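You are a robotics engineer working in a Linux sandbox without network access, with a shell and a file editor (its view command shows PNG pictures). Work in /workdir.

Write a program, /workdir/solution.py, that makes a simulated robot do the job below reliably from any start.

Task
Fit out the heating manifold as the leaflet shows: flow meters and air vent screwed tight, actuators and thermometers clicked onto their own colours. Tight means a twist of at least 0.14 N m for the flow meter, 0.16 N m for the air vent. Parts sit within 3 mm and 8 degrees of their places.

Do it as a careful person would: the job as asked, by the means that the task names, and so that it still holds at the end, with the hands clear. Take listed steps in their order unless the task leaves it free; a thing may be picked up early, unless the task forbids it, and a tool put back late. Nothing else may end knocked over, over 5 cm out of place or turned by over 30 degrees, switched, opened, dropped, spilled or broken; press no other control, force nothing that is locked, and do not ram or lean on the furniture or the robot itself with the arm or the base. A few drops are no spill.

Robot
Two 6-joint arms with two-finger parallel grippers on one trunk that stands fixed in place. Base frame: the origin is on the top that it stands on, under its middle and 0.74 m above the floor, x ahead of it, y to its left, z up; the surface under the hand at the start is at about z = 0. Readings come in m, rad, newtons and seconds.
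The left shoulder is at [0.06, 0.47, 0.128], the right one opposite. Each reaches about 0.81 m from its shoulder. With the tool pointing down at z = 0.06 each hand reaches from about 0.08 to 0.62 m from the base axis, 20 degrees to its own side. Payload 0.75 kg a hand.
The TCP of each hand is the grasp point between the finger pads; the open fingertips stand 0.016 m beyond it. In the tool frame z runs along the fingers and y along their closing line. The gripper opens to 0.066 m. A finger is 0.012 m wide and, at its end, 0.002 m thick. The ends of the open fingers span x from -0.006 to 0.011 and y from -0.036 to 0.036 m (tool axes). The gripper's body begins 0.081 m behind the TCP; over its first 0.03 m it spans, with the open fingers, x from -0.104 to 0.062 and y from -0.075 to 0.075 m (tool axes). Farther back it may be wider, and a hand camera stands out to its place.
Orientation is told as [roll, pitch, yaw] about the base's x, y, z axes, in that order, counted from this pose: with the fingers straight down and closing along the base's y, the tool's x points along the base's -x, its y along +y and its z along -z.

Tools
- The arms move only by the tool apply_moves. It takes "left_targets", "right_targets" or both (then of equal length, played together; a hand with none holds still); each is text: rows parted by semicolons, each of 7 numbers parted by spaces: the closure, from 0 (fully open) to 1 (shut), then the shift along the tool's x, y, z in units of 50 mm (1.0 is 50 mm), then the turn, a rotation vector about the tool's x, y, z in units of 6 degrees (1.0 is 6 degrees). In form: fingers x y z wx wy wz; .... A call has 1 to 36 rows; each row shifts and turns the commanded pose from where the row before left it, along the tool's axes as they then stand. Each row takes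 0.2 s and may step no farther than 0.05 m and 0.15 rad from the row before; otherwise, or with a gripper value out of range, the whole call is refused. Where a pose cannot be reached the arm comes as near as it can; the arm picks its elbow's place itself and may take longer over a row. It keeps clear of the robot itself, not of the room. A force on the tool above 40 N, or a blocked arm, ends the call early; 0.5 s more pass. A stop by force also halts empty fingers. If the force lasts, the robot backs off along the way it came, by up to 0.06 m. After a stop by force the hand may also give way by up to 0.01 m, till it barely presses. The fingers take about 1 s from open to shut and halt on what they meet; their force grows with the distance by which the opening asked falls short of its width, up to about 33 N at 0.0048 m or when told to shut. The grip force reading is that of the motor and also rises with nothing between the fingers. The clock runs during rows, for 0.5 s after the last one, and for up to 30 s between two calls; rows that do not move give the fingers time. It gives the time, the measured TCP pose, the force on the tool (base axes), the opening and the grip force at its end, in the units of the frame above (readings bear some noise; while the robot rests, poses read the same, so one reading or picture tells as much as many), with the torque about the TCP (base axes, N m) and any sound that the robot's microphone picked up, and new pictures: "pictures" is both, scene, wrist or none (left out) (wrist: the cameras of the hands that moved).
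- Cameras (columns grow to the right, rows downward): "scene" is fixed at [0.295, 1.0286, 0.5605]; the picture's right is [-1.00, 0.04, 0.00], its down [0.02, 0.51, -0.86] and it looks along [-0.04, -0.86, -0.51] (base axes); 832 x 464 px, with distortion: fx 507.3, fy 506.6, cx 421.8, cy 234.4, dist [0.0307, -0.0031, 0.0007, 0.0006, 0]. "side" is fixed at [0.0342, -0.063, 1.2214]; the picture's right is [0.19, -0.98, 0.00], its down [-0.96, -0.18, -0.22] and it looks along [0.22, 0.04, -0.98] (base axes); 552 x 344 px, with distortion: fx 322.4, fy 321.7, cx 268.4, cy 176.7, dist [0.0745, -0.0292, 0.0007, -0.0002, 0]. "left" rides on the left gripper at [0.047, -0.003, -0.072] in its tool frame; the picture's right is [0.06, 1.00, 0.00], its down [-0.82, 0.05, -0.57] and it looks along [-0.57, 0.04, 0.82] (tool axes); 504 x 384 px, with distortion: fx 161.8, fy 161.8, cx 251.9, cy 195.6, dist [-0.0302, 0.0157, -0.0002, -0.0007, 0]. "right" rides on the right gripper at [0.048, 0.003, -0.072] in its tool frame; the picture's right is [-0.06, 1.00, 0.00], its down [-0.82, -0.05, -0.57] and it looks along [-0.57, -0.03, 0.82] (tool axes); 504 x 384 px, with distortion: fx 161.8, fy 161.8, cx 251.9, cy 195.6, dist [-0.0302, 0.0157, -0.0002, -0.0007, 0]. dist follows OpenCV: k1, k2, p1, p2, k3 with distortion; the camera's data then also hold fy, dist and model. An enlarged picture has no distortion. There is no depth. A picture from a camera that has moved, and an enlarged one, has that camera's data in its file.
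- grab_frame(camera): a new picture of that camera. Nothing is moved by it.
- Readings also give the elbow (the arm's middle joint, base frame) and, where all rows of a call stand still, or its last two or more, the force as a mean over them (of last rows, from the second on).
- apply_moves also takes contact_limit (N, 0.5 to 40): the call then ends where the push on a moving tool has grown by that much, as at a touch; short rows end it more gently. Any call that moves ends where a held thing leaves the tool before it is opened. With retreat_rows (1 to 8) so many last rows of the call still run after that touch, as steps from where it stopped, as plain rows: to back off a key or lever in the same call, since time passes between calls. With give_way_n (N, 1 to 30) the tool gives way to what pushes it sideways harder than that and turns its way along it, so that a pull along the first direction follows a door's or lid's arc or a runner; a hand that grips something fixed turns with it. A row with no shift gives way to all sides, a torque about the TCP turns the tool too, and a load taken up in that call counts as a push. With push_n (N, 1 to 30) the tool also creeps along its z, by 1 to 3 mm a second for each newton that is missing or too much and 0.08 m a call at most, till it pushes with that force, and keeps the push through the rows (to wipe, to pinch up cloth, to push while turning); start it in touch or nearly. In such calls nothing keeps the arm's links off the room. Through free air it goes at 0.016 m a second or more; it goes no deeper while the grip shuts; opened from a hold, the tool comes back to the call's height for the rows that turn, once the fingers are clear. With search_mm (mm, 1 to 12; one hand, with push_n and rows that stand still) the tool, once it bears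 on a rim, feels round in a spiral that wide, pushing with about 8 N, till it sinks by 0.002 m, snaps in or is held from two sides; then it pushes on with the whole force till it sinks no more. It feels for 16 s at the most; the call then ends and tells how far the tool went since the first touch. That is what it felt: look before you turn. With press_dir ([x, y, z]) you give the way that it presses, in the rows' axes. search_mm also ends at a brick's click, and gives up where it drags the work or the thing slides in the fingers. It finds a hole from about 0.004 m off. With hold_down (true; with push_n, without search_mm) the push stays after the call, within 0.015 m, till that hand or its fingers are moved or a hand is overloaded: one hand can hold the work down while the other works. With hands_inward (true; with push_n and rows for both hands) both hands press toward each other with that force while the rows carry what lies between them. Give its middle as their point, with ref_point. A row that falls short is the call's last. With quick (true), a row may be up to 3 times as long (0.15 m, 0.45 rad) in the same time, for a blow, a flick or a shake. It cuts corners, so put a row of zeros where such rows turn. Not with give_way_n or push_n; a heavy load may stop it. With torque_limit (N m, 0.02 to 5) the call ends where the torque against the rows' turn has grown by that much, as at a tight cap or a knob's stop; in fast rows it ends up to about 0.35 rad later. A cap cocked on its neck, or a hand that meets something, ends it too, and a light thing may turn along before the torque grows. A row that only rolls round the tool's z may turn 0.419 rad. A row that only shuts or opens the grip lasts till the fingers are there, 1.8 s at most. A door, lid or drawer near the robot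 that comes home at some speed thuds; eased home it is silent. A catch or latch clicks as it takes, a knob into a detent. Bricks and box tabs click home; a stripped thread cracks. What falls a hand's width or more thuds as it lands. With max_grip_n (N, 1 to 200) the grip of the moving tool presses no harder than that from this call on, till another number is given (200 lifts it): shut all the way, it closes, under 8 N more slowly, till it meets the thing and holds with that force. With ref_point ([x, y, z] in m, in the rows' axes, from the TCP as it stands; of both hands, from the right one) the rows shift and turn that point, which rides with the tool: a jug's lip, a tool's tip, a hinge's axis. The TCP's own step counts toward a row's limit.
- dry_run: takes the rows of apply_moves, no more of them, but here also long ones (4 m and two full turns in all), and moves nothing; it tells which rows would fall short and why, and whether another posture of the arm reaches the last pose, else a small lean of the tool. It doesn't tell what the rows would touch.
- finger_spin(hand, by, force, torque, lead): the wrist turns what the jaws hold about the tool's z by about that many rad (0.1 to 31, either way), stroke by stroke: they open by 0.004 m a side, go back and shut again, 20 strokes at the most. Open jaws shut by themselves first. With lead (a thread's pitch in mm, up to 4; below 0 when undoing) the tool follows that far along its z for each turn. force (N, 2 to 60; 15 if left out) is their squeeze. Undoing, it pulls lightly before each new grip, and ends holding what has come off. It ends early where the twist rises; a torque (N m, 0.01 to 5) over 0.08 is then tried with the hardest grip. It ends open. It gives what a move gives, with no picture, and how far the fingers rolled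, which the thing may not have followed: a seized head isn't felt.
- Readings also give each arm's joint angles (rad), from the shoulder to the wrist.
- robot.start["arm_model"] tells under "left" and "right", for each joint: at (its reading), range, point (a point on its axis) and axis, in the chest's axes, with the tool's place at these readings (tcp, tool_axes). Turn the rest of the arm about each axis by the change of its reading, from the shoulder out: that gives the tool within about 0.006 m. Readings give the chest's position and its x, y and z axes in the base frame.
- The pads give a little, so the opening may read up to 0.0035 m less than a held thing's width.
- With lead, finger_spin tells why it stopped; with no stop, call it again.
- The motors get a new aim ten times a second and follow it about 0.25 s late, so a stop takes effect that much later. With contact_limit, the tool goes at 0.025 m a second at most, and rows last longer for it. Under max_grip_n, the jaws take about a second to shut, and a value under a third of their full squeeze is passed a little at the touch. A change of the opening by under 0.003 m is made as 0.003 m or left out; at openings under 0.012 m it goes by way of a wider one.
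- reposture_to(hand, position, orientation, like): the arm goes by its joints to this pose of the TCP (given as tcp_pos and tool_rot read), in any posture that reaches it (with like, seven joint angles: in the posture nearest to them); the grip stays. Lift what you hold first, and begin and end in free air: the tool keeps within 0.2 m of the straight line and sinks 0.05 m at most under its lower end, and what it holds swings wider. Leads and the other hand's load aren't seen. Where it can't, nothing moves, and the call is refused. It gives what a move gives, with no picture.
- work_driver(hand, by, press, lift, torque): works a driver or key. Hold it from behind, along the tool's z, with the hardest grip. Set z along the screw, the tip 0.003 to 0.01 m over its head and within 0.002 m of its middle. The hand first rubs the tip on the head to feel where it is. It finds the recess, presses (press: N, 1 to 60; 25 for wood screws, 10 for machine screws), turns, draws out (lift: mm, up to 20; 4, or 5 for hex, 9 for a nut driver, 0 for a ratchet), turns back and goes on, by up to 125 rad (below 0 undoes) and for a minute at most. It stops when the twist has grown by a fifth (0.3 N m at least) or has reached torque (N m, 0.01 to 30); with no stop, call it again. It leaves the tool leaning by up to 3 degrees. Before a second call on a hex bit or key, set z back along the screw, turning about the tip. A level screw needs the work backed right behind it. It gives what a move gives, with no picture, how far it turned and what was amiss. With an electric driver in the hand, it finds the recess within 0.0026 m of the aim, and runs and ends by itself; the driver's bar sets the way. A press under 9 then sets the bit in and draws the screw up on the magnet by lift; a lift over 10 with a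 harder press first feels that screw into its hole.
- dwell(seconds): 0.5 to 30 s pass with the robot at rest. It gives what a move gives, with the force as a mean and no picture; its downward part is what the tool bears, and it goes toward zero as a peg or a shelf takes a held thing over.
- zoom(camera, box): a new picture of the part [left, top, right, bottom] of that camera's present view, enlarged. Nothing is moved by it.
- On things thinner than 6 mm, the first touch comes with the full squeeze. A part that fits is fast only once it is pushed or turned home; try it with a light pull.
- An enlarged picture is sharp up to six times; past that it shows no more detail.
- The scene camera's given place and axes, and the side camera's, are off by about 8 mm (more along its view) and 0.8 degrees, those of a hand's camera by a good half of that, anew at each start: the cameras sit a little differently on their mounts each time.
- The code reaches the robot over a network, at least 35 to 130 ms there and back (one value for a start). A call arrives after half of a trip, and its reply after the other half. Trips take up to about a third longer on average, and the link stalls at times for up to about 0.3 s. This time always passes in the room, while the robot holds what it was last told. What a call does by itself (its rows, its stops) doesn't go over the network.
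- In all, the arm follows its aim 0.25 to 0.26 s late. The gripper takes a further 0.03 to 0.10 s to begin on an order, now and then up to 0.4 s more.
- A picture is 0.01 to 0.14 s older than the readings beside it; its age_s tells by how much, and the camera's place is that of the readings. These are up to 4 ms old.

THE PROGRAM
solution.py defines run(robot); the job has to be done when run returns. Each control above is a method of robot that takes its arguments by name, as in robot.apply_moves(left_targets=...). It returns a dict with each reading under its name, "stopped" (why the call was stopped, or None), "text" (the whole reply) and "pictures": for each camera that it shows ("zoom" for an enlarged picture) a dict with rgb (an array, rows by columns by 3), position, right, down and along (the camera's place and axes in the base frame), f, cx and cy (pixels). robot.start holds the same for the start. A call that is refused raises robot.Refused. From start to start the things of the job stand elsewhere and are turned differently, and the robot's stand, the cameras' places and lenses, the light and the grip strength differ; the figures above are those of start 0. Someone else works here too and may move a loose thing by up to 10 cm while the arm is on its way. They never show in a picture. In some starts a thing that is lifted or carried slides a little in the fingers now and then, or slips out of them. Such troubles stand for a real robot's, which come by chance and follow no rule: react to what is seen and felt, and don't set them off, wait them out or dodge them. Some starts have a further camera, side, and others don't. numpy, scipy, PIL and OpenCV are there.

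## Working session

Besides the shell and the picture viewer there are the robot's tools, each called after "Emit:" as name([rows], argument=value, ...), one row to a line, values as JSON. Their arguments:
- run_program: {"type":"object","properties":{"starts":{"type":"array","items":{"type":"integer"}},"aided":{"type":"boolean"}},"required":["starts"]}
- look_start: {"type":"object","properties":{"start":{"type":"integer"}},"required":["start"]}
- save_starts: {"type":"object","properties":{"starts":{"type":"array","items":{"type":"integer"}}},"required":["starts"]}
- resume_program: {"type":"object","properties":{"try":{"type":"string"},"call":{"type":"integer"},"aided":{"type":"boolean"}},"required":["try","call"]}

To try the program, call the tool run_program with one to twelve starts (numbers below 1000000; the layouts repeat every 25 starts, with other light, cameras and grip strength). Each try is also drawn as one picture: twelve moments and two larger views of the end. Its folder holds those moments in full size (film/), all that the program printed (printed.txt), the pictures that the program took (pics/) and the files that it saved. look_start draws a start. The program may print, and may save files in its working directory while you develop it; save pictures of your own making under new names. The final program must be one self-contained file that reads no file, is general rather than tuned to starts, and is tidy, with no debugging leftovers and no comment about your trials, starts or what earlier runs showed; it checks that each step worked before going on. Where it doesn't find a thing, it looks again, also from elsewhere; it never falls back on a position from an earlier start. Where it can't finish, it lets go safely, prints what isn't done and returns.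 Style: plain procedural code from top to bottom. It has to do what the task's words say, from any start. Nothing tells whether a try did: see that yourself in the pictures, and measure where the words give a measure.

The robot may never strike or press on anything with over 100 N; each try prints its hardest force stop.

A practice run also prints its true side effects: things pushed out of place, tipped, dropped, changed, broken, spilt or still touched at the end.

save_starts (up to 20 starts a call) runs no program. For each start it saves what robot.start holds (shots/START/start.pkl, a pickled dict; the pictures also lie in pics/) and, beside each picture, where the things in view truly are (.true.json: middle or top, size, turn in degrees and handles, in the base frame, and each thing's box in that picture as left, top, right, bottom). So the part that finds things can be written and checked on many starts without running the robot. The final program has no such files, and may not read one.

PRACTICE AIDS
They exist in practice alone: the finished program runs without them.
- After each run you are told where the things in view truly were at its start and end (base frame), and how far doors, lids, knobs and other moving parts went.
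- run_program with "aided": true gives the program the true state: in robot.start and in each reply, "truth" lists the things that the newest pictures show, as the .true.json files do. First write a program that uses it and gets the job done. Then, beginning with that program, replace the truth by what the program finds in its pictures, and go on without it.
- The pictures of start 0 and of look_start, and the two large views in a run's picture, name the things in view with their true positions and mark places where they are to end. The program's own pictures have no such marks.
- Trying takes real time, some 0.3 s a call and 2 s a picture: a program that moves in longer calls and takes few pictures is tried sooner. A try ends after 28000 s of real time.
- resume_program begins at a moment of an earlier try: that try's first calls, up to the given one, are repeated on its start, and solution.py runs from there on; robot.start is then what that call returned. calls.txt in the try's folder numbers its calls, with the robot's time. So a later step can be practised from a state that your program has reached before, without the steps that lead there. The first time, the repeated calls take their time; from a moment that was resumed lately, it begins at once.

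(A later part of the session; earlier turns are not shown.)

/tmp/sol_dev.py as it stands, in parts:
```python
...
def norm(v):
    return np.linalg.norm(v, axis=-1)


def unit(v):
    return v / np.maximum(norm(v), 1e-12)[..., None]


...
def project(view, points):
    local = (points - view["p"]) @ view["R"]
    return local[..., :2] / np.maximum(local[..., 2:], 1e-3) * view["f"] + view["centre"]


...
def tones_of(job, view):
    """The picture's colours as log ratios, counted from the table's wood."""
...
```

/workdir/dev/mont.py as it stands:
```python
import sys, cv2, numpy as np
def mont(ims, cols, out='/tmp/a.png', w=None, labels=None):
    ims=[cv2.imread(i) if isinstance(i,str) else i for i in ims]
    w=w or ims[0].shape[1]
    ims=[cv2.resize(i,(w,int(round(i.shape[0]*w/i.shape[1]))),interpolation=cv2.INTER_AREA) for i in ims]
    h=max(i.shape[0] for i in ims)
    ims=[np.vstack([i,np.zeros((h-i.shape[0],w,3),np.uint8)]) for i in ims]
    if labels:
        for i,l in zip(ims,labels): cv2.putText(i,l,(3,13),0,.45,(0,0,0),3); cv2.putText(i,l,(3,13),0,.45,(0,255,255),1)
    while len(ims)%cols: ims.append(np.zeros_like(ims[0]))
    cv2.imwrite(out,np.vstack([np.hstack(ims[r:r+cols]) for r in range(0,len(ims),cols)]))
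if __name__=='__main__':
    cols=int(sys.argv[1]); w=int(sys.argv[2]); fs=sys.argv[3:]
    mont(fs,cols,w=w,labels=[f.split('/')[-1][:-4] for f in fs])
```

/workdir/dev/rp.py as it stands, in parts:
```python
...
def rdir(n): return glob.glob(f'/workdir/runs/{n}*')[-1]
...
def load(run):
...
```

View /tmp/a.png

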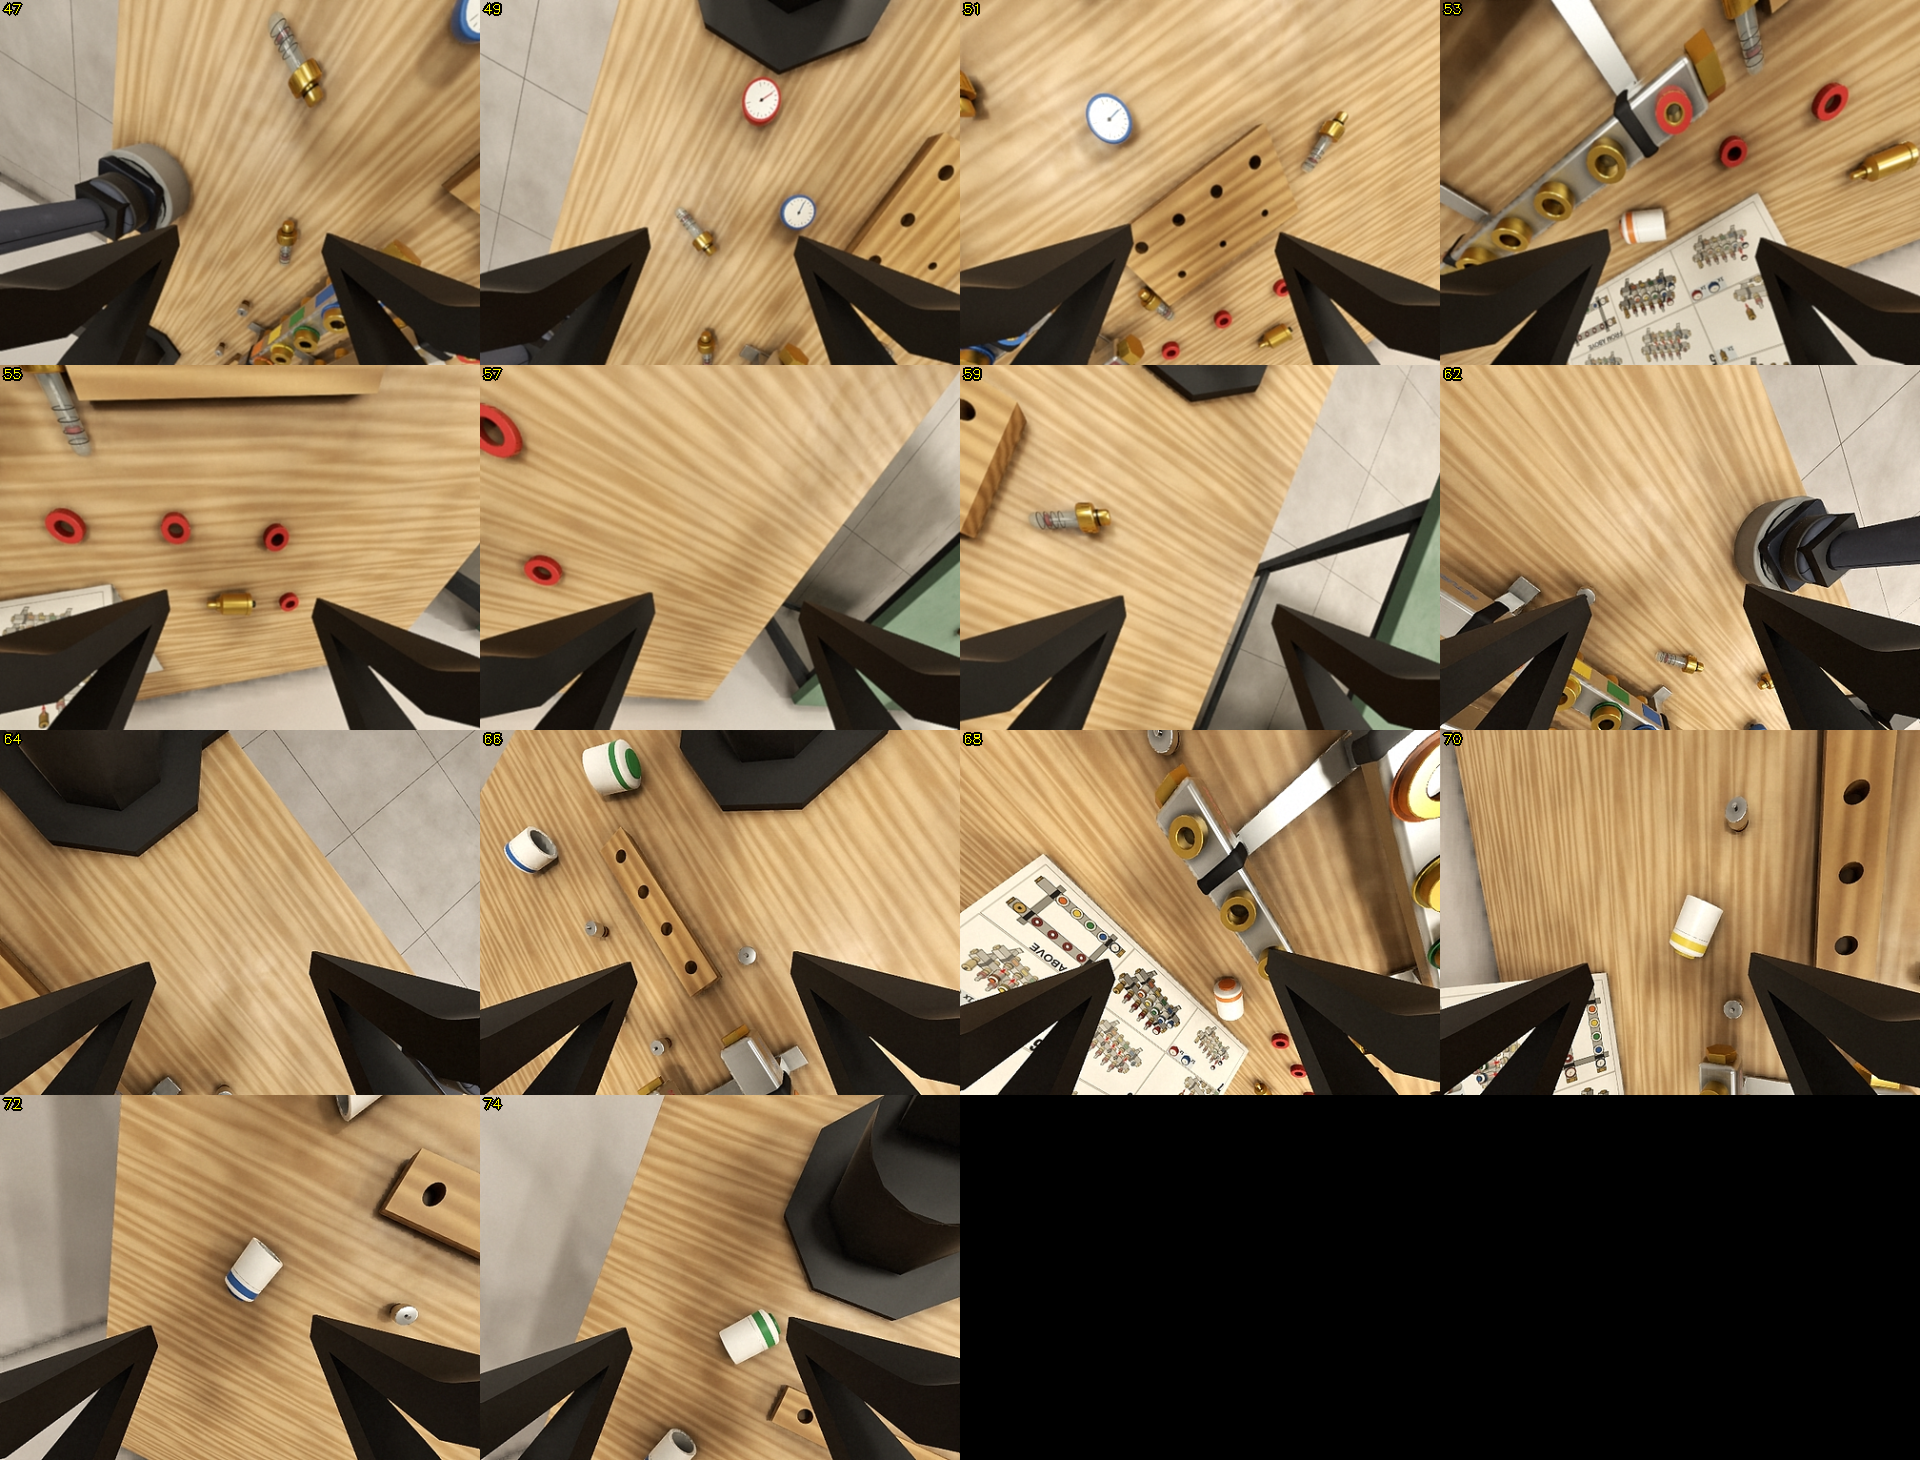

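```bash
cd /workdir; cat >> dev/rp.py <<'E'
def dataset(r):
    calls,views,view=load(r); job=pickle.load(open(rdir(r)+'/job_cal2.pkl','rb')); err={a['side']:a['errors'] for a in job['arms']}
    ns=[int(l.split()[-1]) for l in open(rdir(r)+'/out.txt') if 'survey' in l]
    job['furniture']=[]
    return job,calls,lambda n: view(n,err),ns,views
def ortho(view,o,u,v,w,h,res=.001):
    a,b=np.meshgrid(np.arange(w)*res,np.arange(h)*res); P=np.array(o)+a[...,None]*np.array(u)+b[...,None]*np.array(v)
    px=np.float32(project(view,P)); return cv2.remap(view['rgb'][...,::-1].copy(),px[...,0],px[...,1],cv2.INTER_CUBIC)
SETS=['011_start6']+['012_start%d'%k for k in (1,2,3,5,7)]
E
cat > /tmp/t.py <<'E'
from rp import *
# holes by dark blobs, triangulated
for r in SETS:
    job,calls,view,ns,views=dataset(r); m=job['manifold'][0]; rays=[]
    for n in ns:
        arm,v=view(n); t=tones_of(job,v); dark=np.uint8((t[...,2]<-1.1)&(v['fingers']==0))
        k,lab,st,ce=cv2.connectedComponentsWithStats(dark)
        for s,c in zip(st[1:],ce[1:]):
            d=v['R']@np.append((c-v['centre'])/v['f'],1)
            if d[2]>-.4 or s[4]<12: continue
            P=v['p']+d*(.02-v['p'][2])/d[2]; area=s[4]*((.02-v['p'][2])/d[2]/v['f'])**2/abs(d[2])*1e6
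            if 30<area<260 and s[4]>.55*s[2]*s[3] and abs(P[0]-m[0])<.13 and abs(P[1]-m[1])>.18: rays.append((P,v['p'],unit(d),area))
    groups=[]
    for q in rays:
        for g in groups:
            if norm(g[0][0]-q[0])<.012: g.append(q); break
        else: groups.append([q])
    print(r,m*1000)
    for g in sorted(groups,key=lambda g:(round(g[0][0][0],2),g[0][0][1])):
        if len(g)>1:
            A=sum(np.eye(3)-np.outer(d,d) for _,_,d,_ in g); b=sum((np.eye(3)-np.outer(d,d))@p for _,p,d,_ in g); X=np.linalg.solve(A,b)
        else: X=g[0][0]
        print('   ',(X-m*[1,1,0])*1000,len(g),int(np.mean([q[3] for q in g])),end='')
    print()
E
./py /tmp/t.py
```

```text
011_start6 [274.5  -97.63  92.25]
    [ -73.4  -331.85   20.  ] 1 71    [ -34.94 -419.31   20.  ] 1 144    [ -35.44 -364.53   21.46] 2 131    [ -36.05 -310.54   21.41] 3 134    [ -35.96 -257.1    20.  ] 1 151    [-39.18 226.    20.  ] 1 62    [-27.64 251.24  21.67] 3 127    [-28.79 305.06  24.48] 3 117    [-30.27 357.79  23.64] 2 103    [-29.44 413.7   20.  ] 1 150    [ -1.01 209.    20.  ] 1 64    [ 13.62 211.88  20.  ] 1 75    [ 32.39 267.23  21.  ] 2 71    [ 30.94 399.02  21.28] 2 48    [ 84.77 412.16  20.  ] 1 47    [118.31 228.3   20.  ] 1 72
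012_start1 [320.08 -98.11  91.8 ]
    [ -91.34 -405.05   20.  ] 1 70    [-79.92 473.11  20.  ] 1 196    [ -65.76 -526.23   20.  ] 1 35    [ -46.87 -231.25   20.  ] 1 180    [ -39.56 -418.55   21.65] 2 137    [ -39.87 -364.4    21.05] 2 135    [ -39.68 -310.45   21.24] 3 146    [ -39.38 -256.92   20.39] 2 136    [-25.08 250.89  19.53] 2 148    [-25.44 304.98  20.  ] 1 169    [-25.66 413.08  20.  ] 1 158    [-18.06 231.67  20.  ] 1 59    [ -10.51 -202.94   20.  ] 1 157    [ 29.58 220.11  20.  ] 1 39    [ 34.79 266.03  20.  ] 1 72    [ 34.27 332.19  20.  ] 1 52    [ 34.22 398.43  20.5 ] 2 51    [ 61.11 187.8   20.  ] 1 117    [114.25 205.25  20.  ] 1 253    [113.39 240.67  20.  ] 1 157    [110.81 252.75  20.  ] 1 169
012_start2 [328.31 -47.4   92.21]
    [-106.04 -198.36   20.  ] 1 103    [ -43.11 -418.1    21.12] 2 154    [ -42.09 -364.46   20.18] 2 151    [ -41.67 -310.73   19.49] 2 151    [ -41.2  -256.52   20.  ] 1 164    [-23.65 251.77  20.  ] 1 113    [-24.63 306.61  22.07] 2 97    [-23.95 359.05  21.92] 2 139    [-24.08 413.85  20.85] 3 124    [ 36.42 266.09  20.  ] 1 56    [ 35.8  331.74  21.66] 2 44    [ 37.69 398.72  20.  ] 1 43    [ 58.18 220.11  20.  ] 1 63    [  68.27 -185.99   20.  ] 1 60
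012_start3 [ 283.09 -147.07   91.72]
    [-51.26 482.18  20.  ] 1 42    [ -38.44 -418.92   20.  ] 1 150    [ -38.68 -364.74   20.  ] 1 144    [ -38.42 -256.5    20.63] 2 146    [ -38.23 -310.67   20.33] 3 151    [ -31.75 -187.61   20.  ] 1 193    [-37.63 187.38  20.  ] 1 254    [-35.75 211.64  20.  ] 1 76    [-30.17 412.66  20.  ] 1 75    [ -22.45 -228.32   20.  ] 1 172    [-27.46 251.41  19.99] 3 101    [-26.65 305.2   19.82] 4 123    [-28.69 359.64  24.45] 3 133    [ 33.12 266.09  20.  ] 1 63    [ 33.91 332.82  20.  ] 1 55    [ 32.34 399.1   20.  ] 1 49    [ 87.   483.9   13.08] 2 51    [ 101.23 -440.82   20.  ] 1 100    [ 97.83 485.08  20.  ] 1 33    [121.53 213.23  20.  ] 1 85    [114.51 337.8   20.  ] 1 137    [115.68 351.39  20.  ] 1 175
012_start5 [223.78   3.33  92.1 ]
    [-58.74 240.88  20.  ] 1 198    [ -44.05 -521.81   20.  ] 1 117    [ -39.12 -364.29   20.  ] 1 107    [ -40.33 -256.29   20.  ] 1 122    [ -37.73 -417.97   20.  ] 1 128    [ -33.72 -204.4    20.  ] 1 74    [-27.48 251.28  23.22] 2 123    [-28.01 305.17  24.66] 2 103    [-27.96 358.79  24.89] 2 108    [-27.84 414.28  20.  ] 1 141    [  4.36 203.99  20.  ] 1 101    [  13.7  -205.14   20.  ] 1 106    [ 31.9  266.13  20.  ] 1 49    [ 32.23 332.58  22.47] 2 49    [ 32.04 398.29  22.11] 2 50    [ 65.19 429.52  20.  ] 1 69    [ 69.37 488.24  20.  ] 1 71    [ 75.84 513.01  20.  ] 1 55    [ 85.97 196.56  20.  ] 1 255    [ 102.08 -208.76   20.  ] 1 191    [107.41 407.9   20.  ] 1 97    [117.13 301.31  20.  ] 1 46
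012_start7 [329.02   2.22  92.18]
    [-45.91 692.88  20.  ] 1 50    [ -36.72 -418.06   21.39] 3 157    [ -38.14 -363.16   24.86] 2 147    [ -36.66 -310.9    20.  ] 1 171    [-28.68 248.76  20.  ] 1 55    [-26.84 304.97  20.14] 2 126    [-26.93 359.68  19.7 ] 2 130    [-27.97 413.3   19.67] 3 121    [ -13.99 -202.5    20.  ] 1 177    [ 33.52 266.54  20.  ] 1 68    [ 32.9  332.45  20.42] 2 40    [ 33.25 398.93  20.  ] 1 39    [ 44.72 205.18  20.  ] 1 90    [  55.48 -223.89   20.  ] 1 126    [ 88.19 348.88  20.  ] 1 45    [119.91 205.53  20.  ] 1 51    [121.22 543.06  14.08] 3 150
```

```bash
cd /workdir; cat > /tmp/t.py <<'E'
from rp import *
job,calls,view,ns,views=dataset('012_start2'); m,R=job['manifold']; m0=m*[1,1,0]
def gridded(im,x0,y0,step=50,res=1):
    for k in range(0,im.shape[1],int(step/res)): cv2.line(im,(k,0),(k,6),(255,0,0)); cv2.putText(im,str(int(x0+k*res)),(k,18),0,.35,(255,0,0))
    for k in range(0,im.shape[0],int(step/res)): cv2.line(im,(0,k),(6,k),(255,0,0)); cv2.putText(im,str(int(y0-k*res)),(8,k+4),0,.35,(255,0,0))
    return im
a=gridded(ortho(view(51)[1],m0+R@[-.1,.48,.021],R[:,0],-R[:,1],400,600,.0005),-100,480,20,.5)
b=gridded(ortho(view(66)[1],m0+R@[-.14,-.2,.021],R[:,0],-R[:,1],400,600,.0005),-140,-200,20,.5)
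c=gridded(ortho(view(68)[1],m0+R@[0,.3,0],R[:,0],-R[:,1],400,600),0,300)
d=gridded(ortho(view(53)[1],m0+R@[0,.3,0],R[:,0],-R[:,1],400,600),0,300)
cv2.imwrite('/tmp/a.png',np.hstack([a,b,c,d]))
E
./py /tmp/t.py; python3 - <<'E'
import sys; sys.path.insert(0,'/workdir/dev')
from mont import mont
import glob
fs=sorted(glob.glob('/workdir/shots/*/pics/*scene.png'))[:9]
mont(fs,3,out='/tmp/b.png',w=600,labels=[f.split('/')[3] for f in fs])
E
```

```text
(no output)
```

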